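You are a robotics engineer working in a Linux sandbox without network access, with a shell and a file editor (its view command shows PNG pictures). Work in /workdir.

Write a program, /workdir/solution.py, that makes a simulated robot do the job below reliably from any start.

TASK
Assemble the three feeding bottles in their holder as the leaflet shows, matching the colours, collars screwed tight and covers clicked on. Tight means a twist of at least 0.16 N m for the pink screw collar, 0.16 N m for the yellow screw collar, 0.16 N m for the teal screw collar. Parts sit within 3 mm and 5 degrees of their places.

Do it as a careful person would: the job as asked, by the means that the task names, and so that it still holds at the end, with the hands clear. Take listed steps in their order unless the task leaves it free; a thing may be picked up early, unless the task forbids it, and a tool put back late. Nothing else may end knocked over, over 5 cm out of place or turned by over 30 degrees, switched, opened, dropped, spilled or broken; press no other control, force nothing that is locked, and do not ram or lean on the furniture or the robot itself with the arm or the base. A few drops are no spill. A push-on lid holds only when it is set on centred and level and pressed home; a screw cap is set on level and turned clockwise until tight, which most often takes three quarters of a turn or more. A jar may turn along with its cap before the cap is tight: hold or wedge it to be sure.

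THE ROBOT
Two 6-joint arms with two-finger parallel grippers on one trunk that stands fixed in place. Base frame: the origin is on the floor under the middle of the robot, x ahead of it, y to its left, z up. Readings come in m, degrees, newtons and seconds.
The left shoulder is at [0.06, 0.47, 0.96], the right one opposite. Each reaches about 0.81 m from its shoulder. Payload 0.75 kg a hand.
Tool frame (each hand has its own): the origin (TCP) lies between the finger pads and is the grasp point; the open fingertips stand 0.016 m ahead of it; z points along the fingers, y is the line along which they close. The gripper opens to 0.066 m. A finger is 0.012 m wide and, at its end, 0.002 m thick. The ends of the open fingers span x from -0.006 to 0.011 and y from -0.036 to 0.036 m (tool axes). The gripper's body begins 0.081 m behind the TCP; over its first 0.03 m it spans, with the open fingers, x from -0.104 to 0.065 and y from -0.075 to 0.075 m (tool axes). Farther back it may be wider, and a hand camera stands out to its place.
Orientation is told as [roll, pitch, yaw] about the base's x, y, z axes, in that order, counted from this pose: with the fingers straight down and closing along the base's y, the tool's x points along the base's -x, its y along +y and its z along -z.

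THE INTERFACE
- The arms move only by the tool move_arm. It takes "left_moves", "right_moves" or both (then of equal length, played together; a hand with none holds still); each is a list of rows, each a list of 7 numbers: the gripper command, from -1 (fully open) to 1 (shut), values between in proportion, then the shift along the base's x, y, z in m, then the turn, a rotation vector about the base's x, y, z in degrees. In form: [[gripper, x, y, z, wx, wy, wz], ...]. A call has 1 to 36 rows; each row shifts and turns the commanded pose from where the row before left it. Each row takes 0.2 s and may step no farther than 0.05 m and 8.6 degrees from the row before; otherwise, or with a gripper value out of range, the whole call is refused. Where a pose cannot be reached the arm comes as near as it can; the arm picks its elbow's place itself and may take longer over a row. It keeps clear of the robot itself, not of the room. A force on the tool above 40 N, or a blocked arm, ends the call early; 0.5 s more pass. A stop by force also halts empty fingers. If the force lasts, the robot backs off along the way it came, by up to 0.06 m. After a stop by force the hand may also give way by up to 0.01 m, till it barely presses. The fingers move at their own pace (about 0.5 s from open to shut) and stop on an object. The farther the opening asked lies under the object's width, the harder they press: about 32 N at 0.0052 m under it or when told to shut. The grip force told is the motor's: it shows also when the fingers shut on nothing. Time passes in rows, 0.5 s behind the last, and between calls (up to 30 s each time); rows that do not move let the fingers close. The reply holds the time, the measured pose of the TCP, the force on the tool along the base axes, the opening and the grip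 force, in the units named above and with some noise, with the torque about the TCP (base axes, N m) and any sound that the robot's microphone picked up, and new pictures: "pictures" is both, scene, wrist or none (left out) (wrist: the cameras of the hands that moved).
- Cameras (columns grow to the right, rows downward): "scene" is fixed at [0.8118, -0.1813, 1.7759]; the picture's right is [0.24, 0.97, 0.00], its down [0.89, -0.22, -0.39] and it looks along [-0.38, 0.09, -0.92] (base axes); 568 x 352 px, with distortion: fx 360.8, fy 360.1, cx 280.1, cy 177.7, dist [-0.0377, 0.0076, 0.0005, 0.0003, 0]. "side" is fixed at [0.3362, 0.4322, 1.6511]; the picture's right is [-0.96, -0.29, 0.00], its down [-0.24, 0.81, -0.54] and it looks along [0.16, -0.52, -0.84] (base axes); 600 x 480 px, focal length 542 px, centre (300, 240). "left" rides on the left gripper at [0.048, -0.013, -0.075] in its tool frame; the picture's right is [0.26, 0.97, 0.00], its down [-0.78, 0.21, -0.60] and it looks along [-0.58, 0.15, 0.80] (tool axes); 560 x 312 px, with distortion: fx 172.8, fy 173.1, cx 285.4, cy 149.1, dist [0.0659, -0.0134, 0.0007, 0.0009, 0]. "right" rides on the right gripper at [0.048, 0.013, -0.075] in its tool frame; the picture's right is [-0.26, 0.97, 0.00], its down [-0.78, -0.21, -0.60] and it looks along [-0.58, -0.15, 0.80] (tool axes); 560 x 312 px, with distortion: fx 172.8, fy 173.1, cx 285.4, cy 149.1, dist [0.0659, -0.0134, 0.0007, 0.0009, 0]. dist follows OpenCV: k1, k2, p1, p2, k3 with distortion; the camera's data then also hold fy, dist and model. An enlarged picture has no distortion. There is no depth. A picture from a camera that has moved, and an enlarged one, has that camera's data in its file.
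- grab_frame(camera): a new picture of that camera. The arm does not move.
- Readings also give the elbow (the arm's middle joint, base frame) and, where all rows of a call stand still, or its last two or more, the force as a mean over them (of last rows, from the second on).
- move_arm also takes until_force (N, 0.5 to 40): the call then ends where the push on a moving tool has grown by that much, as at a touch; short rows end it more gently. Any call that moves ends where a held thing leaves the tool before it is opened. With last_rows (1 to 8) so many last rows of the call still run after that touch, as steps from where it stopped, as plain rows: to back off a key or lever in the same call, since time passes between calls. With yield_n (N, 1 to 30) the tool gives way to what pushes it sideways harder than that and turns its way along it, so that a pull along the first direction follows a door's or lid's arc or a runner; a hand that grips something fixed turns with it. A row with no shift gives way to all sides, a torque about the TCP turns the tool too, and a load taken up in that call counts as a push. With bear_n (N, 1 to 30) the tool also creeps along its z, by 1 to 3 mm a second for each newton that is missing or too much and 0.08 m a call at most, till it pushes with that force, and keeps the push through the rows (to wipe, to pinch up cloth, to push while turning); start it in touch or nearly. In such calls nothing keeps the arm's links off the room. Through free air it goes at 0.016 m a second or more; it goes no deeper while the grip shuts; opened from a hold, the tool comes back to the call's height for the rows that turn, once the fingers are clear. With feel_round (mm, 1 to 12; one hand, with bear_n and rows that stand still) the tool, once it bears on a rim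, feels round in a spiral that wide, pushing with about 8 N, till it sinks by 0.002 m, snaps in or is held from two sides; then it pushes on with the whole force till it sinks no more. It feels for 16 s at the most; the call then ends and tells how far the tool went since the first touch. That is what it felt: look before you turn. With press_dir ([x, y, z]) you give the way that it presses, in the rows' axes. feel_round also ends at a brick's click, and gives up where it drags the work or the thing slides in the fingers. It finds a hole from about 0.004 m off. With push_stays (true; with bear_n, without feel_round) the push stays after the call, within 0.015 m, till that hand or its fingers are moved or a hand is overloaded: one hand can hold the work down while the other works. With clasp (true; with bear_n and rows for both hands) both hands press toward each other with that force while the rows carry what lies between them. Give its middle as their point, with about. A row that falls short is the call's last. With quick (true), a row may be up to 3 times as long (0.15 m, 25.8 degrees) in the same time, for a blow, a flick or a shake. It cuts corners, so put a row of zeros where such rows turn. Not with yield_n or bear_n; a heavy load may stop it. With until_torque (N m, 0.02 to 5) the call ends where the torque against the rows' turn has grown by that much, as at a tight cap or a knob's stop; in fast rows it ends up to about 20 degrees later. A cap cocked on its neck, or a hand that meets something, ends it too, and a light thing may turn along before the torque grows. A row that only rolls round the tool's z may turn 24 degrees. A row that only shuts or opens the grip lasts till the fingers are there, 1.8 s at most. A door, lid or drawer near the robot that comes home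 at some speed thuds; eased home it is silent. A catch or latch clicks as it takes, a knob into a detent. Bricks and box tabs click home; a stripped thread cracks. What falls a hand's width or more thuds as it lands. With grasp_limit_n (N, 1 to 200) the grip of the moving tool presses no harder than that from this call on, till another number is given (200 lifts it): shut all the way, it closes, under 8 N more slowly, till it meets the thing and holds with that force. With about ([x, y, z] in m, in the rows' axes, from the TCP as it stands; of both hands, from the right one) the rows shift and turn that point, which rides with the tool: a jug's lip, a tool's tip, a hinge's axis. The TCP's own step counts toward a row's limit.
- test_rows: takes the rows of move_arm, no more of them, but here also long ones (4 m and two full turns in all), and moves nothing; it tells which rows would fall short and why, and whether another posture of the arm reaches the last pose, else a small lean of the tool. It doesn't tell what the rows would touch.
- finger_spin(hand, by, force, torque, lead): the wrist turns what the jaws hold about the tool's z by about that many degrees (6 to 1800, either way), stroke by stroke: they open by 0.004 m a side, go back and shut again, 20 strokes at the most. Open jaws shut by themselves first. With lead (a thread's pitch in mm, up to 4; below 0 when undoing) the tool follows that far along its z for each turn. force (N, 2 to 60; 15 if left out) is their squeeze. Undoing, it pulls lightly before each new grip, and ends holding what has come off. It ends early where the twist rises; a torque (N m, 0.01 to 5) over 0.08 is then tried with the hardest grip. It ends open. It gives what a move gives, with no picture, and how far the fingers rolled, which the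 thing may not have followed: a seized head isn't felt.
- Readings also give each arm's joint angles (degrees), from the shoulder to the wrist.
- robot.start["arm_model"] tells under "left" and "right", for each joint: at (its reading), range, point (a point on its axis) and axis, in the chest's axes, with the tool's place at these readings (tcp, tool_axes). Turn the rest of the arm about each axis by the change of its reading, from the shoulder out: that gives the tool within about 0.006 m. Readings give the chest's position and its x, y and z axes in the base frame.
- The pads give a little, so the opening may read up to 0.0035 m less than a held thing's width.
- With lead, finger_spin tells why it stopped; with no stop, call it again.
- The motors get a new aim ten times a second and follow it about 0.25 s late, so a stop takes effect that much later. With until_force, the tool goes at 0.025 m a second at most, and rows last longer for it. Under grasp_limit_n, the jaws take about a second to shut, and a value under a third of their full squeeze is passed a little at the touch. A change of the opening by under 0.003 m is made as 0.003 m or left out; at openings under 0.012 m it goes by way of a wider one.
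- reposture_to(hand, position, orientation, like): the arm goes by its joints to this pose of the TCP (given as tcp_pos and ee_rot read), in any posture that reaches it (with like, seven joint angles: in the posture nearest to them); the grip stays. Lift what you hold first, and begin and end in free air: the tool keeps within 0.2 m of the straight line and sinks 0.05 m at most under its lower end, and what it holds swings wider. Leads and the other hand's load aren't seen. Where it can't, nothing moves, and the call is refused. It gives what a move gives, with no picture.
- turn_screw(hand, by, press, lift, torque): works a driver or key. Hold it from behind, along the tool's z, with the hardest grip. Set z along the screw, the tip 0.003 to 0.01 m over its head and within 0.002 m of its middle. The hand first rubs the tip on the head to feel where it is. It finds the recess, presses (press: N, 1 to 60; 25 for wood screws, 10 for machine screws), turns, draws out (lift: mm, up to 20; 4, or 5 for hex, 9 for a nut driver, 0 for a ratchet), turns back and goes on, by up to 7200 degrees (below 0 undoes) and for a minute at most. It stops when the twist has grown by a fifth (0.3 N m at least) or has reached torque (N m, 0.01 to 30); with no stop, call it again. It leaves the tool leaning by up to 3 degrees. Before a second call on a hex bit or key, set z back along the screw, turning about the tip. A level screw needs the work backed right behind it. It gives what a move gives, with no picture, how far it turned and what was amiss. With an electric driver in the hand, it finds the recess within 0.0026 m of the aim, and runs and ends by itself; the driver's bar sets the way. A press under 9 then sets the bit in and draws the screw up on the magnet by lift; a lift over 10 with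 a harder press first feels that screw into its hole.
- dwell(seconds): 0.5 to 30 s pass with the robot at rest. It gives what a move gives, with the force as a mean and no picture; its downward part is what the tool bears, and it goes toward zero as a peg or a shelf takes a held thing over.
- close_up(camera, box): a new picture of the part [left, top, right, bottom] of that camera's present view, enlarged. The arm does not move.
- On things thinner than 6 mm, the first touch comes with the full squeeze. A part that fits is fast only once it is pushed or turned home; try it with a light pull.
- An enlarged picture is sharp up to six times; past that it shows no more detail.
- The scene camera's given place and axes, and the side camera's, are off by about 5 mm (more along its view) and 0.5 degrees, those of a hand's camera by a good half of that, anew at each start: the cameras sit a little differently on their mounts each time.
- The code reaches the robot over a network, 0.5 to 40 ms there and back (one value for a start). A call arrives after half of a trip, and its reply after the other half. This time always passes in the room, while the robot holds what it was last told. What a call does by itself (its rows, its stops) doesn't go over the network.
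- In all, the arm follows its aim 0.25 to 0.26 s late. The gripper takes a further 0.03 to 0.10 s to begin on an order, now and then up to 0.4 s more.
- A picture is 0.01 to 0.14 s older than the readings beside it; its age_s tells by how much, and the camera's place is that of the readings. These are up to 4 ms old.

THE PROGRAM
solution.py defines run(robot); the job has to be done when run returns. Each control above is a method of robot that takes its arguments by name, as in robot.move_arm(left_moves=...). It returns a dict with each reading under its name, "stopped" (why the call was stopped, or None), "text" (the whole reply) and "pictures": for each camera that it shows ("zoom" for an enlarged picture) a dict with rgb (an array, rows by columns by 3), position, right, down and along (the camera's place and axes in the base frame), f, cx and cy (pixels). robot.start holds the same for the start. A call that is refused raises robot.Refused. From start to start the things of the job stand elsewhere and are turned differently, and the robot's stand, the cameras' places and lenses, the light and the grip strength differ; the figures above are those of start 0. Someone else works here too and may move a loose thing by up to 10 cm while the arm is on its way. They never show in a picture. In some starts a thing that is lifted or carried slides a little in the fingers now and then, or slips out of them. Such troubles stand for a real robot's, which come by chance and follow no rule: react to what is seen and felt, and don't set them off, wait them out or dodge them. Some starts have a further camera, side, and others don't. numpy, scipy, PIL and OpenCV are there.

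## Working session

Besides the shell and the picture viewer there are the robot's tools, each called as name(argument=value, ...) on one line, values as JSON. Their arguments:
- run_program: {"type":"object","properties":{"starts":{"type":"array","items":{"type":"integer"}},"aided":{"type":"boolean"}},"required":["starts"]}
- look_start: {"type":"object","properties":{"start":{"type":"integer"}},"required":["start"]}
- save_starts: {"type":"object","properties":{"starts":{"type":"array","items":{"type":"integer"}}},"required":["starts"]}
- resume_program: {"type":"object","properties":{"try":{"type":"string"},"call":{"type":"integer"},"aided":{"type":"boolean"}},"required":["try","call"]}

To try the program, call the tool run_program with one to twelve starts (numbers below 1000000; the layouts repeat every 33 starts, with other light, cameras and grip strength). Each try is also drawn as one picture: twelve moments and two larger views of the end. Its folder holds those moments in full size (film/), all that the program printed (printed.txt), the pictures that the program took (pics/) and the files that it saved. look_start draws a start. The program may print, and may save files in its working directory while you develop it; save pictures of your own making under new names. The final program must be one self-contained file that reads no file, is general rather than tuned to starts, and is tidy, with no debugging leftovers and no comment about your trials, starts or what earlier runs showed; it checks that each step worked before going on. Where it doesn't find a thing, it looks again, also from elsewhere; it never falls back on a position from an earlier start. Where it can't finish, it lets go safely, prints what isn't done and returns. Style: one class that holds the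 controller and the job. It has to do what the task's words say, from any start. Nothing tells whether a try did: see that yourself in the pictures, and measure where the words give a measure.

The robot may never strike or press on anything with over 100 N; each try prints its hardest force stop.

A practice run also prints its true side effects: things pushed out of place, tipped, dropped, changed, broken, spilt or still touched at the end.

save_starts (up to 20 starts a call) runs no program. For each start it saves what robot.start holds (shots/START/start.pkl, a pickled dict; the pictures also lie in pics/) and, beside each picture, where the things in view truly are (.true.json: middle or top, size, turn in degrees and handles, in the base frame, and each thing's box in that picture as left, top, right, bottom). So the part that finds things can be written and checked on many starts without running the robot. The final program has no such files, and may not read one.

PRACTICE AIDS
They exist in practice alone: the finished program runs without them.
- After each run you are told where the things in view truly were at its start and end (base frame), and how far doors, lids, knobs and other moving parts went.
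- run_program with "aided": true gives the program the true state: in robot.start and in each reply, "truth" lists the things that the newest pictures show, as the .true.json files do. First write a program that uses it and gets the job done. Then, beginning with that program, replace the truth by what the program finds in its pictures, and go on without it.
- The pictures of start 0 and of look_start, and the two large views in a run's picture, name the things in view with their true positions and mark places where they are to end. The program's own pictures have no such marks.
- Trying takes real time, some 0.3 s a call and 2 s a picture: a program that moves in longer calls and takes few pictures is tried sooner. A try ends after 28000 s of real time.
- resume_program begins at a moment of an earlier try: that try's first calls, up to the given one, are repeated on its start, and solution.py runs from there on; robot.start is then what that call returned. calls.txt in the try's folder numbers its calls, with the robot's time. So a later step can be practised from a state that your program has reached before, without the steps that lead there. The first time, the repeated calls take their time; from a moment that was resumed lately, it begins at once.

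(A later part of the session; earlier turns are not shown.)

```bash
cd /workdir && ls -la dev dev/src && wc -l dev/src/*
```

```text
dev:
total 472
drwxr-xr-x 5 agent agent   4096 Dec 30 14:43 .
drwxr-xr-x 7 agent agent   4096 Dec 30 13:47 ..
drwxr-xr-x 2 agent agent   4096 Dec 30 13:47 __pycache__
-rw-r--r-- 1 agent agent   3006 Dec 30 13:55 ba.py
-rw-r--r-- 1 agent agent   1533 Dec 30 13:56 ba2.py
-rw-r--r-- 1 agent agent    131 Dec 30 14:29 build.py
-rw-r--r-- 1 agent agent 264869 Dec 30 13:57 cal1.pkl
-rw-r--r-- 1 agent agent    511 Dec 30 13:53 colours.py
-rw-r--r-- 1 agent agent   1294 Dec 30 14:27 fitcol.py
-rw-r--r-- 1 agent agent  69109 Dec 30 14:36 job.py
-rw-r--r-- 1 agent agent   1741 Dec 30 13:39 kin.py
-rw-r--r-- 1 agent agent   3166 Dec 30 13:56 models.py
-rw-r--r-- 1 agent agent    620 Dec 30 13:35 montage.py
-rw-r--r-- 1 agent agent   2427 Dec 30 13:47 mv.py
-rw-r--r-- 1 agent agent   1004 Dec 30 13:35 plotlay.py
-rw-r--r-- 1 agent agent   1026 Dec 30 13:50 rect.py
drwxr-xr-x 2 agent agent   4096 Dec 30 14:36 src
-rw-r--r-- 1 agent agent    946 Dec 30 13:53 t1.py
-rw-r--r-- 1 agent agent    881 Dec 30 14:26 t10.py
-rw-r--r-- 1 agent agent   1392 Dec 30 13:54 t2.py
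-rw-r--r-- 1 agent agent   1408 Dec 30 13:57 t3.py
-rw-r--r-- 1 agent agent   1100 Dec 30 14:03 t4.py
-rw-r--r-- 1 agent agent    618 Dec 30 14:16 t5.py
-rw-r--r-- 1 agent agent    842 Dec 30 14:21 t6.py
-rw-r--r-- 1 agent agent    494 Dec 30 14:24 t7.py
-rw-r--r-- 1 agent agent   2028 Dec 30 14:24 t8.py
-rw-r--r-- 1 agent agent   3903 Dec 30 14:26 t9.py
-rw-r--r-- 1 agent agent    360 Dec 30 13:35 truth.py
-rw-r--r-- 1 agent agent    774 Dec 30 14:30 u1.py
-rw-r--r-- 1 agent agent    766 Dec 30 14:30 u2.py
-rw-r--r-- 1 agent agent   2623 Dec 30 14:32 u3.py
-rw-r--r-- 1 agent agent    989 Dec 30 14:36 u4.py
-rw-r--r-- 1 agent agent   1259 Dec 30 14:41 u5.py
-rw-r--r-- 1 agent agent    794 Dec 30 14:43 u6.py
drwxr-xr-x 2 agent agent   4096 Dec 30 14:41 v
-rw-r--r-- 1 agent agent   9184 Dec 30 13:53 vis.py

dev/src:
total 88
drwxr-xr-x 2 agent agent  4096 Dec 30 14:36 .
drwxr-xr-x 5 agent agent  4096 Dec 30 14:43 ..
-rw-r--r-- 1 agent agent  3894 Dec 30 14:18 10_geometry.py
-rw-r--r-- 1 agent agent  3360 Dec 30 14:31 20_colours.py
-rw-r--r-- 1 agent agent  6190 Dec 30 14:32 30_shapes.py
-rw-r--r-- 1 agent agent 24888 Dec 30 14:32 40_vision.py
-rw-r--r-- 1 agent agent  3319 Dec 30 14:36 50_hand.py
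-rw-r--r-- 1 agent agent 18470 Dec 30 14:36 60_job.py
-rw-r--r-- 1 agent agent  8988 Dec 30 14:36 70_plan.py
  110 dev/src/10_geometry.py
   56 dev/src/20_colours.py
  113 dev/src/30_shapes.py
  462 dev/src/40_vision.py
   56 dev/src/50_hand.py
  344 dev/src/60_job.py
  159 dev/src/70_plan.py
 1300 total
```

```bash
cd /workdir && cat dev/src/10_geometry.py && cut -c1-220 dev/src/20_colours.py && cat dev/src/30_shapes.py
```

```text
import cv2
import numpy as np
from scipy.optimize import least_squares
from scipy.spatial.transform import Rotation
from types import SimpleNamespace as Record

MM = 1e-3
DEG = np.pi / 180
UP = np.array([0.0, 0.0, 1.0])
HANDS = ("left", "right")
COLOURS = ("pink", "yellow", "teal")
STEPS = ("bottle", "tube", "teat", "collar", "cover")


# ---------------------------------------------------------------- geometry

def norm(v):
    return np.linalg.norm(v, axis=-1)


def unit(v):
    v = np.asarray(v, float)
    return v / np.maximum(norm(v), 1e-12)[..., None]


def frame(position=(0, 0, 0), rotation=np.eye(3)):
    """4 x 4 pose; both arguments may be stacks."""
    position = np.asarray(position, float)
    T = np.zeros(np.broadcast_shapes(position.shape[:-1], rotation.shape[:-2]) + (4, 4))
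    T[..., :3, :3], T[..., :3, 3], T[..., 3, 3] = rotation, position, 1
    return T


def turn(axis, angle):
    """Pose turned about the x (0), y (1) or z (2) axis; the angle may be an array."""
    i, j = (axis + 1) % 3, (axis + 2) % 3
    T = np.tile(np.eye(4), np.shape(angle) + (1, 1))
    T[..., i, i] = T[..., j, j] = np.cos(angle)
    T[..., j, i], T[..., i, j] = np.sin(angle), -np.sin(angle)
    return T


def inverse(T):
    R = np.swapaxes(T[..., :3, :3], -1, -2)
    return frame(-(R @ T[..., :3, 3:])[..., 0], R)


def apply(T, points):
    return points @ T[:3, :3].T + T[:3, 3]


def rotation(vector):
    return Rotation.from_rotvec(vector).as_matrix()


def difference(T, T0):
    """Shift and rotation vector, in world axes, that take T0 to T."""
    return np.r_[T[:3, 3] - T0[:3, 3], Rotation.from_matrix(T[:3, :3] @ T0[:3, :3].T).as_rotvec()]


def displaced(T, step):
    return frame(T[:3, 3] + step[:3], rotation(step[3:]) @ T[:3, :3])


def axis_frame(position, axis):
    """A pose whose z is the axis."""
    axis = unit(axis)
    x = unit(np.cross([0, 1, 0] if abs(axis[1]) < 0.9 else [1, 0, 0], axis))
    return frame(position, np.c_[x, np.cross(axis, x), axis])


def angle_between(a, b):
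    return np.arccos(np.clip(unit(a) @ unit(b), -1, 1))


# ---------------------------------------------------------------- the arm

UPPER_ARM, FOREARM, HAND_LENGTH = np.array([0.06, 0.0, 0.3]), 0.3, 0.2


def forward(q):
    """Tool pose, seen from the shoulder, for joint angles q (..., 6)."""
    q = np.moveaxis(np.asarray(q), -1, 0)
    return (turn(2, q[0]) @ turn(1, q[1]) @ frame(UPPER_ARM) @ turn(1, q[2]) @ frame(UP * FOREARM)
            @ turn(2, q[3]) @ turn(1, q[4]) @ turn(2, q[5]) @ frame(UP * HAND_LENGTH))


def solve_joints(T):
    """Elbow-up joint angles for tool poses seen from the shoulder; NaN where out of reach."""
    wrist = T[..., :3, 3] - HAND_LENGTH * T[..., :3, 2]
    upper, crook = norm(UPPER_ARM), np.arctan2(UPPER_ARM[0], UPPER_ARM[2])
    cosine = (norm(wrist) ** 2 - upper ** 2 - FOREARM ** 2) / (2 * upper * FOREARM)
    bend = np.arccos(np.where(np.abs(cosine) < 1, cosine, np.nan))
    waist = np.arctan2(wrist[..., 1], wrist[..., 0])
    shoulder = (np.arctan2(norm(wrist[..., :2]), wrist[..., 2]) - crook
                - np.arctan2(FOREARM * np.sin(bend), upper + FOREARM * np.cos(bend)))
    M = turn(1, -shoulder - bend - crook) @ turn(2, -waist) @ T
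    return np.stack([waist, shoulder, bend + crook, np.arctan2(M[..., 1, 2], M[..., 0, 2]),
                     np.arccos(np.clip(M[..., 2, 2], -1, 1)), np.arctan2(M[..., 2, 1], -M[..., 2, 0])], -1)


def tool_pose(position, heading, tilt, roll=0.0):
    """Fingers down, then tilted toward the heading; at roll 0 the hand camera is underneath."""
    return frame(position) @ turn(2, heading) @ turn(1, np.pi - tilt) @ turn(2, roll)


def dead_band(q):
    """Half the play that friction leaves between each joint and its command."""
    reach = norm((forward(q) @ frame(-UP * 0.1))[:2, 3])
    return np.array([0.12, 0.55 + 1.1 * reach, 0.45, 0.25, 0.22, 0.1]) * DEG


# ---------------------------------------------------------------- colours

PAINTS = ("any", "other", "mat", "wood", "white", "dark", "glass", "cream", "blue",
          *COLOURS, *("pale " + colour for colour in COLOURS))
PAINT = {name: index for index, name in enumerate(PAINTS)}
MAT_RGB = np.array([95.0, 130.0, 160.0])
# Paint, weight, then mean, spread and correlations of its tint, in a picture balanced on the mat.
TINTS = (
    ("mat", 4, (-0.294, 0.199, -0.02), (0.023, 0.021, 0.12), (-0.19, -0.11, -0.11)),
    ("wood", 4, (0.075, -0.173, 0.07), (0.025, 0.029, 0.15), (-0.44, -0.38, 0.26)),
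    ("white", 1.5, (-0.084, 0.078, 0.36), (0.022, 0.022, 0.13), (-0.23, 0.10, -0.14)),
    ("dark", 4, (-0.062, 0.063, -1.31), (0.129, 0.110, 0.28), (-0.79, -0.23, 0.19)),
    ("glass", 1.5, (-0.212, 0.168, 0.02), (0.039, 0.026, 0.13), (-0.54, 0.07, -0.08)),
    ("glass", 0.6, (-0.054, 0.031, 0.06), (0.045, 0.058, 0.13), (-0.79, -0.19, 0.09)),
    ("cream", 1, (-0.036, -0.028, 0.21), (0.035, 0.035, 0.18), (-0.66, -0.08, 0.09)),
    ("blue", 1, (-0.383, 0.376, -0.05), (0.055, 0.048, 0.21), (-0.77, 0.21, -0.40)),
    ("pink", 1, (0.381, 0.282, -0.30), (0.096, 0.039, 0.20), (0.50, -0.33, -0.31)),
    ("pale pink", 1, (0.233, 0.214, -0.01), (0.047, 0.029, 0.24), (0.08, -0.17, -0.44)),
    ("pale pink", 0.3, (0.223, 0.223, 0.13), (0.080, 0.041, 0.12), (0.84, -0.37, -0.40)),
    ("yellow", 1, (0.059, -0.842, 0.03), (0.049, 0.330, 0.20), (-0.74, -0.09, -0.03)),
    ("pale yellow", 1, (0.020, -0.606, 0.23), (0.036, 0.094, 0.20), (-0.58, -0.18, -0.14)),
    ("pale yellow", 0.3, (-0.001, -0.411, 0.38), (0.031, 0.192, 0.10), (-0.56, 0.09, -0.12)),
    ("teal", 1, (-0.911, 0.159, -0.15), (0.277, 0.036, 0.23), (-0.44, 0.17, -0.18)),
    ("pale teal", 1, (-0.675, 0.142, 0.08), (0.057, 0.023, 0.23), (-0.04, -0.30, -0.26)),
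    ("pale teal", 0.3, (-0.588, 0.139, 0.17), (0.180, 0.023, 0.11), (-0.60, 0.17, -0.20)),
)
TINT_LOW, TINT_STEP, TINT_COUNT = np.float32([-1.5, -1.5, -2.0]), np.float32([0.0125, 0.0125, 0.14]), (176, 176, 21)


def tint_code(rgb):
    """Row of PAINT_ODDS for each colour: log red/green, log blue/green and log brightness, binned."""
    red, green, blue = np.moveaxis(np.log((rgb + 8) / 138), -1, 0)
    bins = ((np.stack([red - green, blue - green, green], -1) - TINT_LOW) / TINT_STEP + 0.5).astype(np.int32)
    return np.ravel_multi_index(tuple(np.moveaxis(bins, -1, 0)), TINT_COUNT, mode="clip").astype(np.int32)


def paint_odds():
    """For every tint, the chance that it belongs to each paint."""
    tints = np.indices(TINT_COUNT, np.float32).reshape(3, -1).T * TINT_STEP + TINT_LOW
    odds = np.zeros((len(PAINTS), len(tints)), np.float32)
    for paint, weight, mean, spread, (ab, ac, bc) in TINTS:
        root = np.linalg.cholesky(np.outer(spread, spread) * [[1, ab, ac], [ab, 1, bc], [ac, bc, 1]])
        z = (tints - np.float32(mean)) @ np.float32(np.linalg.inv(root).T)
        odds[PAINT[paint]] += weight / np.prod(np.diag(root)) * (1 + (z * z).sum(1) / 6) ** -4.5
    odds /= odds.sum(0) + 0.3
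    for colour in COLOURS:
        strong, pale = odds[PAINT[colour]], odds[PAINT["pale " + colour]]
        strong[:], pale[:] = strong + 0.7 * pale, pale + 0.7 * strong
    odds[PAINT["glass"]] += odds[PAINT["white"]]
    odds[PAINT["any"]] = 1
    return odds.T.astype(np.float16)


PAINT_ODDS = paint_odds()


# ---------------------------------------------------------------- shapes

GRAIN = 0.25 * MM


def lathe(paint, profile, anchor=None):
    """A turned shape from its section: (radius, height[, paint from here on]) in mm, anticlockwise."""
    start = np.array([corner[:2] for corner in profile]) * MM
    end = np.roll(start, -1, 0)
    along = unit(end - start)
    radius, height = start.max(0)
    section = np.zeros((int(height / GRAIN) + 4, int(radius / GRAIN) + 3), np.uint8)
    cv2.fillPoly(section, [np.int32((start / GRAIN + [0, 1]) * 16)], 1, shift=4)
    section[0] = 0
    envelope = np.maximum.accumulate(section[:, ::-1], 1)[:, ::-1]
    field = cv2.distanceTransform(1 - envelope, cv2.DIST_L2, 5) - cv2.distanceTransform(envelope, cv2.DIST_L2, 5)
    skin = [circle(*(a + (b - a) * share), int(1000 * max(a[0], b[0])) + 4)
            for a, b in zip(start, end) if b[1] > a[1]
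            for share in np.linspace(0, 1, int(norm(b - a) / 0.008) + 2)]
    return Record(start=start, end=end, along=along, normal=np.c_[along[:, 1], -along[:, 0]],
                  paint=np.array([PAINT[corner[2] if len(corner) > 2 else paint] for corner in profile]),
                  main_paint=PAINT[paint], radius=radius, height=height, section=section, field=field * GRAIN,
                  middle=UP * height / 2, anchor=UP * (anchor * MM if anchor else height / 2),
                  skin=np.unique(np.vstack(skin).round(5), axis=0), stencils={})


def circle(radius, height, count):
    angle = np.arange(count) * 2 * np.pi / count
    return np.c_[radius * np.cos(angle), radius * np.sin(angle), np.full(count, height)]


def section_cells(shape, points):
    row = np.clip(points[..., 2] / GRAIN + 1.5, 0, shape.section.shape[0] - 1).astype(int)
    column = np.minimum(np.hypot(points[..., 0], points[..., 1]) / GRAIN + 0.5, shape.section.shape[1] - 1)
    return row, column.astype(int)


def shape_distance(shape, points):
    """Distance of points (in the shape's frame) from its outside; negative within."""
    radial = np.maximum(np.hypot(points[..., 0], points[..., 1]) - shape.radius, 0)
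    axial = np.maximum(np.abs(points[..., 2] - shape.height / 2) - shape.height / 2, 0)
    inner = shape.field[section_cells(shape, points)]
    return np.where(radial + axial > 0, np.hypot(radial + np.maximum(inner, 0), axial), inner)


def box_distance(points, middle, half):
    outside = np.abs(points - middle) - half
    return norm(np.maximum(outside, 0)) + np.minimum(outside.max(-1), 0)


def make_shape(kind, colour):
    if kind == "bottle":
        return lathe("glass", [(0, 0), (22.5, 0), (24.8, 2), (25, 70, colour), (25.1, 82), (23, 89), (18.7, 95),
                               (18.7, 106), (15.6, 106), (15.6, 96), (0, 96)])
    if kind == "tube":
        return lathe("blue", [(0, 0), (2.8, 0), (3.9, 1.2), (3.9, 61), (15.2, 71.2), (15.2, 76.2), (18.1, 76.2),
                              (18.1, 78.8), (12.8, 78.8), (12.8, 87.2), (9.8, 87.2), (9.8, 76), (0, 66)], anchor=76)
    if kind == "teat":
        return lathe("cream", [(13.5, 0), (18.3, 0), (18.3, 2.5), (15.1, 2.5), (15.1, 11), (14, 17), (10.5, 23),
                               (6.5, 27.5), (5.2, 31), (5.9, 36), (5.2, 39.7), (3, 42.3), (0, 43), (0, 28),
                               (13.5, 14)], anchor=14)
    if kind == "collar":
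        return lathe(colour, [(19.7, 0), (23.6, 0), (23.6, 17), (20, 17), (20, 23), (15.75, 23), (15.75, 16.7),
                              (19.7, 16.7)])
    if kind == "cover":
        return lathe("pale " + colour, [(20.5, 0), (23.1, 0), (22.5, 31), (20.6, 41), (15.9, 47), (0, 47), (0, 44),
                                        (20.5, 30)])
    return lathe("white", [(25.3, 0), (30.2, 0), (30.2, 17, colour), (30.7, 17, colour), (30.7, 26.3, colour),
                           (28, 26.3), (25.3, 23.5)])


SHAPES = {(kind, colour): make_shape(kind, colour) for kind in STEPS + ("ring",)
          for colour in ((None,) if kind in ("tube", "teat") else COLOURS)}
# How each kind of part can rest: its usual tilt from upright, and the range on uneven ground (degrees).
# Tilts under 60 degrees need something to lean on.
RESTS = {"bottle": ((0, 0, 0), (90, 81, 99)),
         "tube": ((0, 0, 0), (79, 67, 91), (44, 36, 60), (180, 180, 180)),
         "teat": ((0, 0, 0), (25, 16, 31), (111, 99, 126)),
         "collar": ((0, 0, 0), (20, 14, 26), (90, 90, 90), (180, 180, 180)),
         "cover": ((0, 0, 0), (20, 14, 26), (91, 79, 103), (180, 180, 180))}

# The work board, from the middle of its mat: boxes as (middle, half size), and the holder's rings.
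BOARD_THICKNESS = 0.012
TABLE = (np.array([0.14, 0, -0.012]), np.array([0.345, 0.605, 0]))
BOARD = (np.array([0, 0, -0.006]), np.array([0.16, 0.35, 0.006]))
HOLDER = (np.array([0.025, 0, 0.00375]), np.array([0.042, 0.122, 0.00375]))
JIG = (np.array([0.025, 0, 0.004]), np.array([0.054, 0.134, 0.004]))
RACK = (np.array([0.1, 0.22, 0.021]), np.array([0.016, 0.086, 0.021]))
RING_PLACES = {colour: frame([0.025, 0.08 * (1 - index), 0.006]) for index, colour in enumerate(COLOURS)}
LEAFLET_SIZE, LEAFLET_SLOPE = (0.3, 0.42), 61 * DEG


def ground_height(points, supports):
    """Height of the table, or of the supports on it, under points given in the board's frame."""
    ground = np.full(points.shape[:-1], -BOARD_THICKNESS)
    for middle, half in supports:
        ground[(np.abs(points - middle) < half - 2 * MM)[..., :2].all(-1)] = middle[2] + half[2]
    return ground


def resting_pose(shape, anchor, heading, tilts, board, supports=None):
    """Of these tilts, the one at which the shape lies lowest over the anchor, on the supports or on level ground."""
    poses = frame(anchor) @ turn(2, heading) @ turn(1, np.asarray(tilts) * DEG) @ frame(-shape.anchor)
    local = inverse(board) @ poses
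    points = shape.skin @ np.swapaxes(local[:, :3, :3], 1, 2) + local[:, None, :3, 3]
    if supports is None:
        ground = ground_height(apply(inverse(board), anchor), (BOARD, JIG))
    else:
        ground = ground_height(points, supports)
    poses[:, 2, 3] += (ground - points[..., 2]).max(1)
    return poses[np.argmin(poses[:, 2, 3] + poses[:, 2, 2] * 0.8 * shape.anchor[2])]
```

```bash
cd /workdir && cat dev/src/40_vision.py
```

```text
# ---------------------------------------------------------------- pictures

def picture_pose(picture):
    left, _, right = np.linalg.svd(np.c_[picture["right"], picture["down"], picture["along"]])
    return frame(picture["position"], left @ right)


def lens_of(picture):
    return Record(f=np.array([picture["f"], picture.get("fy", picture["f"])]), dist=picture.get("dist"),
                  centre=np.array([picture["cx"], picture["cy"]]) - 0.5, size=np.array(picture["rgb"].shape[1::-1]))


def make_view(picture, gain, T):
    """A picture, colour balanced, with its lens and the camera's pose."""
    rgb = cv2.GaussianBlur(picture["rgb"].astype(np.float32), (0, 0), 0.7) * np.float32(gain)
    code = tint_code(rgb)
    seen = (1 - PAINT_ODDS[code, PAINT["dark"]]) * (picture["rgb"].max(-1) > 0)
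    return Record(**vars(lens_of(picture)), T=T, rgb=rgb, code=code, seen=seen.astype(np.float32))


def stitch(pictures):
    """Enlarged pictures of one fixed camera joined into one; what none of them shows is black."""
    f = pictures[0]["f"]
    corners = np.array([(corner - [p["cx"], p["cy"]]) * f / p["f"]
                        for p in pictures for corner in (np.zeros(2), lens_of(p).size)])
    centre = -corners.min(0)
    width, height = np.ceil(np.ptp(corners, axis=0)).astype(int)
    canvas = np.zeros((height, width, 3), np.uint8)
    for p in pictures:
        scale = f / p["f"]
        shift = centre - 0.5 - scale * lens_of(p).centre
        cv2.warpAffine(p["rgb"], np.c_[np.eye(2) * scale, shift], (width, height), canvas,
                       borderMode=cv2.BORDER_TRANSPARENT)
    return dict(pictures[0], rgb=canvas, cx=centre[0], cy=centre[1])


def depth(view, points):
    return (points - view.T[:3, 3]) @ view.T[:3, 2]


def project(view, points):
    local = (points - view.T[:3, 3]) @ view.T[:3, :3]
    xy = local[..., :2] / np.maximum(local[..., 2:], 1e-3)
    if view.dist is not None:
        k1, k2, p1, p2 = view.dist[:4]
        x, y = np.moveaxis(np.clip(xy, -2, 2), -1, 0)
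        r2 = np.minimum(x * x + y * y, 4)
        xy = xy * (1 + r2 * (k1 + r2 * k2))[..., None] + np.stack(
            [2 * p1 * x * y + p2 * (r2 + 2 * x * x), p1 * (r2 + 2 * y * y) + 2 * p2 * x * y], -1)
    return xy * view.f + view.centre


def in_view(view, pixels, border=2):
    return ((pixels >= border) & (pixels < view.size - 1 - border)).all(-1)


def point_at_height(view, pixels, height):
    """Where the sight lines through pixels of an undistorted view come down to a height."""
    rays = np.concatenate([(pixels - view.centre) / view.f, np.ones_like(pixels[..., :1])], -1) @ view.T[:3, :3].T
    return view.T[:3, 3] + rays * (height - view.T[2, 3]) / np.minimum(rays[..., 2:], -1e-3)


def sample(image, pixels):
    pixels = np.float32(np.clip(pixels, -1e4, 1e4))
    return cv2.remap(image, pixels[..., 0], pixels[..., 1], cv2.INTER_LINEAR, borderMode=cv2.BORDER_REPLICATE)


def paint_map(view, paint):
    return PAINT_ODDS[view.code, paint].astype(np.float32) * view.seen


def box_corners(middle, half):
    return middle + half * (np.indices((2, 2, 2)).reshape(3, -1).T * 2 - 1)


def hide(view, points, margin=2):
    """Mark what lies within the outline of the points as telling nothing."""
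    if (depth(view, points) > 0.01).all():
        outline = cv2.convexHull(np.int32(np.clip(project(view, points), -1e4, 1e4)))
        cv2.fillConvexPoly(view.seen, outline, 0)
        cv2.polylines(view.seen, [outline], True, 0, 2 * margin)


# ---------------------------------------------------------------- fitting shapes to edges
# An edge table has a row for each point on an edge: place, tangent, way out, inner paint, outer paint.

def blocked(shape, points, eye):
    """Whether the shape hides each point from the eye, all in the shape's frame."""
    rays = unit(eye - points)
    nearest = ((shape.middle - points) * rays).sum(1)
    chord = shape.radius ** 2 + shape.height ** 2 / 4 - norm(points + rays * nearest[:, None] - shape.middle) ** 2
    half = np.sqrt(np.maximum(chord, 0))
    enter, leave = np.maximum(nearest - half, 0.5 * MM), np.minimum(nearest + half, norm(eye - points))
    result = leave > enter
    reach = enter[result, None] + (leave - enter)[result, None] * np.linspace(0, 1, 48) ** 1.3
    result[result] = shape.section[section_cells(
        shape, points[result, None] + rays[result, None] * reach[..., None])].any(1)
    return result


def shape_edges(shape, eye, spacing):
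    """Edge table of the outline, creases and colour borders that the eye sees of a turned shape."""
    rows = []
    distance, bearing = np.hypot(eye[0], eye[1]), np.arctan2(eye[1], eye[0])
    paints = np.where(shape.paint == PAINT["glass"], PAINT["any"], shape.paint)

    def add(radius, height, angle, tangent, out, inner, outer):
        cos, sin, one = np.cos(angle), np.sin(angle), np.ones_like(angle)
        way = [-sin, cos, 0 * one] if tangent is None else [tangent[0] * cos, tangent[0] * sin, tangent[1] * one]
        rows.append(np.stack([radius * cos, radius * sin, height * one, *way, out[0] * cos, out[0] * sin,
                              out[1] * one, inner * one, outer * one], 1))

    for k, (corner, end, along, normal, paint) in enumerate(
            zip(shape.start, shape.end, shape.along, shape.normal, paints)):
        radius, height = corner
        if radius > 0:
            along0, normal0, paint0 = shape.along[k - 1], shape.normal[k - 1], paints[k - 1]
            angle = bearing + np.linspace(0, 2 * np.pi, int(2 * np.pi * radius / spacing) + 6, endpoint=False)
            sight = np.c_[distance * np.cos(angle - bearing) - radius, np.full(len(angle), eye[2] - height)]
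            facing0, facing = (sight @ np.c_[normal0, normal] / np.hypot(distance, eye[2] - height)).T
            convex = along0 @ normal > 0
            rim, both = convex & (facing0 * facing < 0), (facing0 > 0.12) & (facing > 0.12)
            add(radius, height, angle[rim], None, unit(normal0 + normal),
                np.where(facing0[rim] > 0, paint0, paint), PAINT["other"])
            if paint0 != paint:
                add(radius, height, angle[both], None, unit(along0 + along) * (1 if paint0 > paint else -1),
                    max(paint0, paint), PAINT["other"])
            elif convex and along0 @ along < 0.75:
                add(radius, height, angle[both], None, unit(normal0 + normal), paint, PAINT["any"])
        count = int(norm(end - corner) / spacing + 0.5)
        if normal[0] > 0.05 and count:
            cosine = (normal[0] * radius + normal[1] * (height - eye[2])) / (normal[0] * max(distance, 1e-6))
            if abs(cosine) < 1:
                place = corner + (end - corner) * np.tile((np.arange(count) + 0.5) / count, 2)[:, None]
                add(*place.T, bearing + np.repeat([1, -1], count) * np.arccos(cosine), along, normal, paint,
                    PAINT["other"])
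    edges = np.vstack(rows)
    return edges[~blocked(shape, edges[:, :3] + edges[:, 6:9] * 0.5 * MM, eye)]


def unblocked(edges, T, eye, others):
    """The rows of an edge table (frame T) that no other body, given as (shape, pose), hides."""
    for shape, pose in others:
        to_shape = inverse(pose) @ T
        edges = edges[~blocked(shape, apply(to_shape, edges[:, :3] + edges[:, 6:9] * 0.5 * MM), apply(to_shape, eye))]
    return edges


def stack_edges(members, others=(), spacing=2 * MM):
    """Edge model of shapes on one axis, given as (shape, height), that other bodies may hide."""
    def edges(T, eye):
        tables = []
        for shape, height in members:
            table = shape_edges(shape, eye - UP * height, spacing)
            table[:, 2] += height
            mates = [(mate, T @ frame(UP * level)) for mate, level in members if mate is not shape]
            tables.append(unblocked(table, T, eye, mates))
        return unblocked(np.vstack(tables), T, eye, others)
    return edges


def rectangle_edges(middle, half, inner, outer):
    tables = []
    for axis, sign in ((0, 1), (0, -1), (1, 1), (1, -1)):
        out, tangent = sign * np.eye(3)[axis], np.eye(3)[1 - axis]
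        places = middle + out * half[axis] + tangent * np.arange(0.003 - half[1 - axis], half[1 - axis], 0.006)[:, None]
        tables.append(np.c_[places, np.tile(np.r_[tangent, out, PAINT[inner], PAINT[outer]], (len(places), 1))])
    return np.vstack(tables)


def board_edges(T, eye):
    """Edge model of the mat, the holder's plate and its coloured rings."""
    tables = [rectangle_edges(-0.8 * MM * UP, (0.1568, 0.347), "mat", "wood"),
              rectangle_edges(HOLDER[0] + UP * HOLDER[1], HOLDER[1], "white", "mat")]
    for colour, place in RING_PLACES.items():
        ring = shape_edges(SHAPES["ring", colour], eye - place[:3, 3], 4 * MM)
        ring[:, :3] += place[:3, 3]
        tables.append(ring[ring[:, 9] == PAINT[colour]])
    return np.vstack(tables)


def match_edges(view, edges, T, reach):
    """Search across each model edge, up to reach pixels, for the picture's edge.

    Returns the points, their pixel shifts per metre, the offsets found, their weights, and which are in sight.
    """
    points = apply(T, edges[:, :3])
    pixels = project(view, points)
    keep = in_view(view, pixels) & (depth(view, points) > 0.01)
    edges, points, pixels = edges[keep], points[keep], pixels[keep]
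    if not len(edges):
        return None
    slope = np.stack([project(view, points + step) - pixels for step in np.eye(3) * 1e-4], -1) / 1e-4
    tangent = unit(np.einsum("nij,nj->ni", slope, edges[:, 3:6] @ T[:3, :3].T))
    across = np.c_[tangent[:, 1], -tangent[:, 0]]
    outward = np.einsum("ni,nij,nj->n", across, slope, edges[:, 6:9] @ T[:3, :3].T)
    across[outward < 0] *= -1
    step = max(0.7, reach / 14)
    offsets = np.arange(-int(reach / step) - 5, int(reach / step) + 6) * step
    line = pixels[:, None] + across[:, None] * offsets[:, None]
    colours = (sample(view.rgb, line + tangent[:, None]) + sample(view.rgb, line - tangent[:, None])) / 2
    seen, code, offsets = sample(view.seen, line), tint_code(colours), offsets[4:-4]
    inner, outer = edges[:, 9:10].astype(int), edges[:, 10:11].astype(int)
    inside = PAINT_ODDS[code, inner].astype(np.float32)
    outside = np.where(outer == PAINT["other"], 1 - 0.6 * inside * (inner > 0), 0.3 + 0.7 * PAINT_ODDS[code, outer])
    fits = np.maximum(inside[:, :-8], inside[:, 2:-6]) * np.maximum(outside[:, 8:], outside[:, 6:-2])
    clear = np.minimum(seen[:, :-8], np.where(outer == PAINT["any"], 1, seen[:, 8:]))
    contrast = norm(colours[:, 2:] - colours[:, :-2])
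    before, here, after = contrast[:, 2:-4], contrast[:, 3:-3], contrast[:, 4:-2]
    score = here / (here + 14) * fits * clear * ((here >= before) & (here > after) & (here > 2.5))
    best = np.arange(len(edges)), np.argmax(score * np.exp(-0.7 * (offsets / reach) ** 2), 1)
    bend = np.minimum(before[best] - 2 * here[best] + after[best], -1e-6)
    found = offsets[best[1]] + step * np.clip(0.5 * (before[best] - after[best]) / bend, -0.5, 0.5)
    return (points, np.einsum("ni,nij->nj", across, slope), found, np.where(score[best] > 0.08, score[best], 0),
            clear[:, len(offsets) // 2] > 0.5)


def align(views, model, T, pivot, spread, reaches, grain=0.0):
    """Move a model from pose T until its edges fit the views.

    spread: how far T may be off (3 shifts of the pivot, 3 turns); reaches: the search widths in pixels;
    grain: the size, in metres, of the errors that the model itself has.
    """
    start, prior = T @ frame(pivot), np.diag(np.asarray(spread, float) ** -2)
    fit = Record(T=T, support=0.0, count=0, information=prior)
    for reach in reaches:
        matches = [match_edges(view, model(fit.T, apply(inverse(fit.T), view.T[:3, 3])), fit.T, reach)
                   for view in views]
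        if not any(matches):
            break
        points, slope, offset, weight, clear = map(np.concatenate, zip(*filter(None, matches)))
        pose = fit.T @ frame(pivot)
        jacobian, moved, step = np.c_[slope, np.cross(points - pose[:3, 3], slope)], difference(pose, start), np.zeros(6)
        sharp = np.maximum(0.6, grain * norm(slope))
        for share in (0.6, 0.35, 0.2, 0.15):
            scale = np.maximum(share * reach, sharp)
            trust = weight / (1 + ((offset - jacobian @ step) / scale) ** 2) ** 2 / (8 * scale ** 2)
            information = jacobian.T @ (jacobian * trust[:, None]) + prior
            step = np.linalg.solve(information, jacobian.T @ (trust * offset) - prior @ moved)
        good = (weight > 0) & clear & (np.abs(offset - jacobian @ step) < 2 * sharp)
        fit = Record(T=displaced(pose, step) @ frame(-pivot), support=good.sum() / max(clear.sum(), 20),
                     count=int(good.sum()), information=information)
    return fit


# ---------------------------------------------------------------- finding shapes by their colours

def stencil(shape, elevation):
    """How a shape looks from that many degrees above its equator: flat points, their paints and weights.

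    Points with negative weights form a halo round it, where its paint should not be.
    """
    if elevation not in shape.stencils:
        sight = np.array([np.cos(elevation * DEG), 0, np.sin(elevation * DEG)])
        axes = np.array([[0, 1, 0], [-sight[2], 0, sight[0]]])
        facets = []
        for start, end, normal, paint in zip(shape.start, shape.end, shape.normal, shape.paint):
            lower, upper, normals = (circle(*ring, 24) for ring in (start, end, normal))
            for k in np.flatnonzero((normals + np.roll(normals, 1, 0)) @ sight > 0):
                facet = np.array([lower[k - 1], lower[k], upper[k], upper[k - 1]]) - shape.middle
                facets.append(((paint != shape.main_paint, facet.mean(0) @ sight), facet @ axes.T, paint))
        image = np.zeros((141, 141), np.uint8)
        for _, facet, paint in sorted(facets, key=lambda entry: entry[0]):
            cv2.fillConvexPoly(image, np.int32((facet / MM + 70) * 16), int(paint), shift=4)
        gap = cv2.distanceTransform(np.uint8(image == 0), cv2.DIST_L2, 3)
        pitch = 4 if shape.main_paint == PAINT["glass"] else 3
        rows, columns = np.nonzero(((gap == 0) | ((gap > 2) & (gap < 7)))[1::pitch, 1::pitch])
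        rows, columns = rows * pitch + 1, columns * pitch + 1
        paints = image[rows, columns]
        weights = np.where(paints == 0, -0.6, np.where(paints == shape.main_paint, 1, 2.5)) * pitch ** 2
        shape.stencils[elevation] = (np.c_[columns - 70, rows - 70] * MM, np.where(paints, paints, shape.main_paint),
                                     weights)
    return shape.stencils[elevation]


def likeness(views, shape, T, shifts=np.zeros((1, 3))):
    """For each shift of pose T: the area (mm^2) of colour that the shape explains, and that as a share."""
    middle, axis = apply(T, shape.middle), T[:3, 2]
    total, sight_share, area = 0, 0, 0
    for view in views:
        sight = unit(view.T[:3, 3] - middle)
        flat, paints, weights = stencil(shape, 6 * int(round(np.arcsin(np.clip(sight @ axis, -1, 1)) / (6 * DEG))))
        sideways = unit(np.cross(axis, sight) + 1e-9)
        pixels = project(view, middle + flat @ np.array([sideways, np.cross(sight, sideways)]) + shifts[:, None])
        columns, rows = np.moveaxis(np.clip(pixels + 0.5, 0, view.size - 1).astype(int), -1, 0)
        seen, body = view.seen[rows, columns] * in_view(view, pixels, 0), np.maximum(weights, 0)
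        total = total + (seen * (PAINT_ODDS[view.code[rows, columns], paints] - 0.3 * (weights > 0))) @ weights
        sight_share, area = sight_share + seen @ body / body.sum(), area + seen @ body
    return total / np.maximum(sight_share, 1), total / (0.7 * np.maximum(area, 300)) * np.minimum(2 * sight_share, 1)


def grid_shifts(radius, pitch):
    line = np.arange(-round(radius / pitch), round(radius / pitch) + 1) * pitch
    shifts = np.stack(np.meshgrid(line, line, [0.0]), -1).reshape(-1, 3)
    return shifts[norm(shifts) < radius + pitch / 2]


def search(views, kind, shape, place, radius, board):
    """For each way that the part can rest, its best pose near a place, as (area explained, pose), best first."""
    def best(anchor, headings, tilts, supports, shifts):
        options = []
        for heading in headings if tilts[0] % 180 else [0]:
            T = resting_pose(shape, anchor, heading, tilts, board, supports)
            scores = likeness(views, shape, T, shifts)[0]
            options.append((scores.max(), heading, frame(shifts[scores.argmax()]) @ T))
        return max(options, key=lambda option: option[0])

    def uneven(anchor, supports, span):
        return np.ptp(ground_height(apply(inverse(board), anchor + grid_shifts(span, span / 3)), supports)) > 0

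    results = []
    for tilt, low, high in RESTS[kind]:
        leaning = 0 < tilt < 60
        supports = (BOARD, JIG, RACK) if leaning and kind == "tube" else (BOARD, JIG)
        props = supports[1:] if kind == "tube" else supports
        if leaning and not uneven(place, props, radius + 0.025):
            continue
        count = 24 if shape.height > 0.06 else 8 if leaning else 12
        pitch = 2 * np.pi / count
        _, heading, T = best(place, np.arange(count) * pitch, [tilt], None, grid_shifts(radius, max(radius / 4, 5 * MM)))
        anchor = apply(T, shape.anchor)
        if leaning and not uneven(anchor, props, 0.025):
            continue
        score, _, T = best(anchor, heading + np.arange(-2, 3) * pitch / 3, np.arange(low, high + 1, 3),
                           supports if tilt % 180 else None, grid_shifts(8 * MM, 2 * MM))
        results.append((score, T))
    return sorted(results, key=lambda result: -result[0])


def blobs(view, paint, height, count):
    """Places at that height where a paint gathers, strongest first."""
    per_metre = view.f[0] / abs(view.T[2, 3] - height)
    size = int(per_metre * (0.04 if paint == PAINT["glass"] else 0.024)) | 1
    density = cv2.blur(paint_map(view, paint), (size, size))
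    places = []
    for _ in range(count):
        _, peak, _, pixel = cv2.minMaxLoc(density)
        if peak < 0.15:
            break
        places.append(point_at_height(view, np.array(pixel, float), height))
        cv2.circle(density, pixel, int(1.2 * size), 0, -1)
    return places


def overlap(a, b):
    """Whether two parts would take up the same room."""
    points = apply(inverse(b.T) @ a.T, np.vstack([a.shape.skin, a.shape.anchor]))
    return norm(a.T[:3, 3] - b.T[:3, 3]) < 0.2 and shape_distance(b.shape, points).min() < -7 * MM


def fit_part(views, kind, shape, place, radius, board, others=(), tries=2):
    """The part's best fitting poses near a place, found by colour and sharpened on its edges, best first."""
    per_metre = max(view.f[0] / norm(view.T[:3, 3] - place) for view in views)
    reaches = np.maximum(per_metre * np.array([6, 4, 2.5, 1.5, 1]) * MM, 2)
    model, finds = stack_edges([(shape, 0)], others), []
    options = search(views, kind, shape, place, radius, board)
    for score, T in options[:tries]:
        if score > max(0.6 * options[0][0], 0) and likeness(views, shape, T)[1][0] > 0.15:
            level = abs(T[2, 2]) > 0.999
            fit = align(views, model, T, shape.anchor, [0.006, 0.006, 0.004] + [0.06 if level else 0.2] * 3, reaches,
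                        0.25 * MM)
            (area,), (share,) = likeness(views, shape, fit.T)
            finds.append(Record(shape=shape, T=fit.T, support=fit.support, share=share,
                                score=area * fit.support, quality=share * fit.support))
    return sorted(finds, key=lambda find: -find.score)


def find_parts(views, wanted, board):
    """Finds for the wanted (kind, colour) pairs, as far as the views show them."""
    finds = []
    for kind, colour in sorted(set(wanted), key=str):
        shape, places = SHAPES[kind, colour], []
        for view in views:
            height = board[2, 3] + (0.035 if kind == "bottle" else 0.018)
            for place in blobs(view, shape.main_paint, height, 3 if kind in ("collar", "cover") else 7):
                if all(norm(place - other) > 0.015 for other in places):
                    places.append(place)
        for place in places:
            for find in fit_part(views, kind, shape, place, 0.03 if kind == "bottle" else 0.018, board)[:1]:
                find.kind, find.colour = kind, colour
                finds.append(find)
    chosen, wanted = [], list(wanted)
    for find in sorted(finds, key=lambda find: -find.quality * find.score ** 0.5 if find.score > 0 else 0):
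        if find.quality > 0.1 and (find.kind, find.colour) in wanted and not any(overlap(find, c) for c in chosen):
            wanted.remove((find.kind, find.colour))
            chosen.append(find)
    return chosen


# ---------------------------------------------------------------- the board and the leaflet

def rough_board(view, height):
    """Pose of the blue mat in a view that need not be colour balanced."""
    pitch = 0.005
    ground = np.stack(np.meshgrid(np.arange(0.1, 0.95, pitch), np.arange(-0.7, 0.7, pitch), [height], indexing="ij"),
                      -1)[:, :, 0]
    pixels = project(view, ground)
    blue = np.float32(np.clip(10 * blueness(sample(view.rgb, pixels)), -1, 1) * in_view(view, pixels))
    cells = np.moveaxis(np.mgrid[-50:51, -80:81], 0, -1) * pitch
    options = []
    for yaw in np.arange(-15, 16, 2.5) * DEG:
        outside = (np.abs(cells @ turn(2, yaw)[:2, :2]) - BOARD[1][:2]).max(-1)
        kernel = np.select([outside < -0.03, outside < 0, outside < 0.025], [0.2, 1, -1]).astype(np.float32)
        _, score, _, (column, row) = cv2.minMaxLoc(cv2.filter2D(blue, -1, kernel, borderType=cv2.BORDER_CONSTANT))
        options.append((score, frame(ground[row, column]) @ turn(2, yaw)))
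    return max(options, key=lambda option: option[0])[1]


def blueness(rgb):
    return (rgb[..., 2] - rgb[..., 0]) / (rgb.sum(-1) + 90)


def mat_colour(view, board):
    """The colour that the mat has in a view, or None if too little of it shows."""
    points = apply(board, np.moveaxis(np.mgrid[-0.14:0.14:0.01, -0.33:0.33:0.01, 0:1], 0, -1)[:, :, 0])
    pixels = project(view, points)
    colours = sample(view.rgb, pixels)[in_view(view, pixels) & (depth(view, points) > 0) & (sample(view.seen, pixels) > 0.5)]
    if len(colours) < 100:
        return None
    return np.median(colours[blueness(colours) >= 0.5 * np.percentile(blueness(colours), 90)], 0)


def leaflet_points(rise, side):
    """Points on the sheet, from the middle of its lower edge."""
    rise, side = np.broadcast_arrays(rise, side)
    return np.stack([rise * np.cos(LEAFLET_SLOPE), side, rise * np.sin(LEAFLET_SLOPE)], -1).reshape(-1, 3)


def find_leaflet(views, board):
    """Pose of the lower edge of the leaflet that stands behind the board, or None."""
    height, half = LEAFLET_SIZE[0], LEAFLET_SIZE[1] / 2
    rise, side = np.linspace(0.008, 0.7 * height, 12)[:, None], np.linspace(0.008 - half, half - 0.008, 24)
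    rim = np.vstack([leaflet_points(0.008, side), leaflet_points(rise, side[[0, -1]])])
    beside = np.vstack([leaflet_points(0, side) - [0.012, 0, 0], leaflet_points(rise, side[[0, -1]] * 1.1)])
    shifts = np.moveaxis(np.mgrid[0.16:0.34:0.005, -0.4:0.4:0.008, 0:1], 0, -1).reshape(-1, 3) - UP * BOARD_THICKNESS
    maps = [paint_map(view, PAINT["glass"]) + paint_map(view, PAINT["cream"]) / 2 - paint_map(view, PAINT["wood"])
            for view in views]
    options = []
    for yaw in np.arange(-24, 25, 2) * DEG:
        scores = 0
        for view, whiteness in zip(views, maps):
            for points, sign in ((rim, 1), (beside, -1)):
                pixels = project(view, apply(board, apply(turn(2, yaw), points) + shifts[:, None]))
                scores = scores + sign * (sample(whiteness, pixels) * in_view(view, pixels)).mean(1)
        options.append((scores.max(), board @ frame(shifts[scores.argmax()]) @ turn(2, yaw)))
    score, pose = max(options, key=lambda option: option[0])
    return pose if score > 0.5 else None


def hide_surroundings(view, board, leaflet):
    """Leave out the holder, the leaflet and, beyond the table, all that has no strong colour."""
    table = np.zeros(view.seen.shape, np.uint8)
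    cv2.fillConvexPoly(table, cv2.convexHull(np.int32(project(view, apply(board, box_corners(*TABLE))))), 1)
    view.seen *= np.maximum(table, sum(paint_map(view, PAINT[paint]) for paint in COLOURS + ("blue",)).clip(0, 1))
    hide(view, apply(board, box_corners(*HOLDER)))
    for colour, place in RING_PLACES.items():
        hide(view, apply(board @ place, SHAPES["ring", colour].skin))
    if leaflet is not None:
        sheet = leaflet_points(np.array([[0], [LEAFLET_SIZE[0] + 0.02]]), np.array([-0.5, 0.5]) * LEAFLET_SIZE[1])
        hide(view, apply(leaflet, np.vstack([sheet, sheet * [1.7, 1, 0]])), 4)
```

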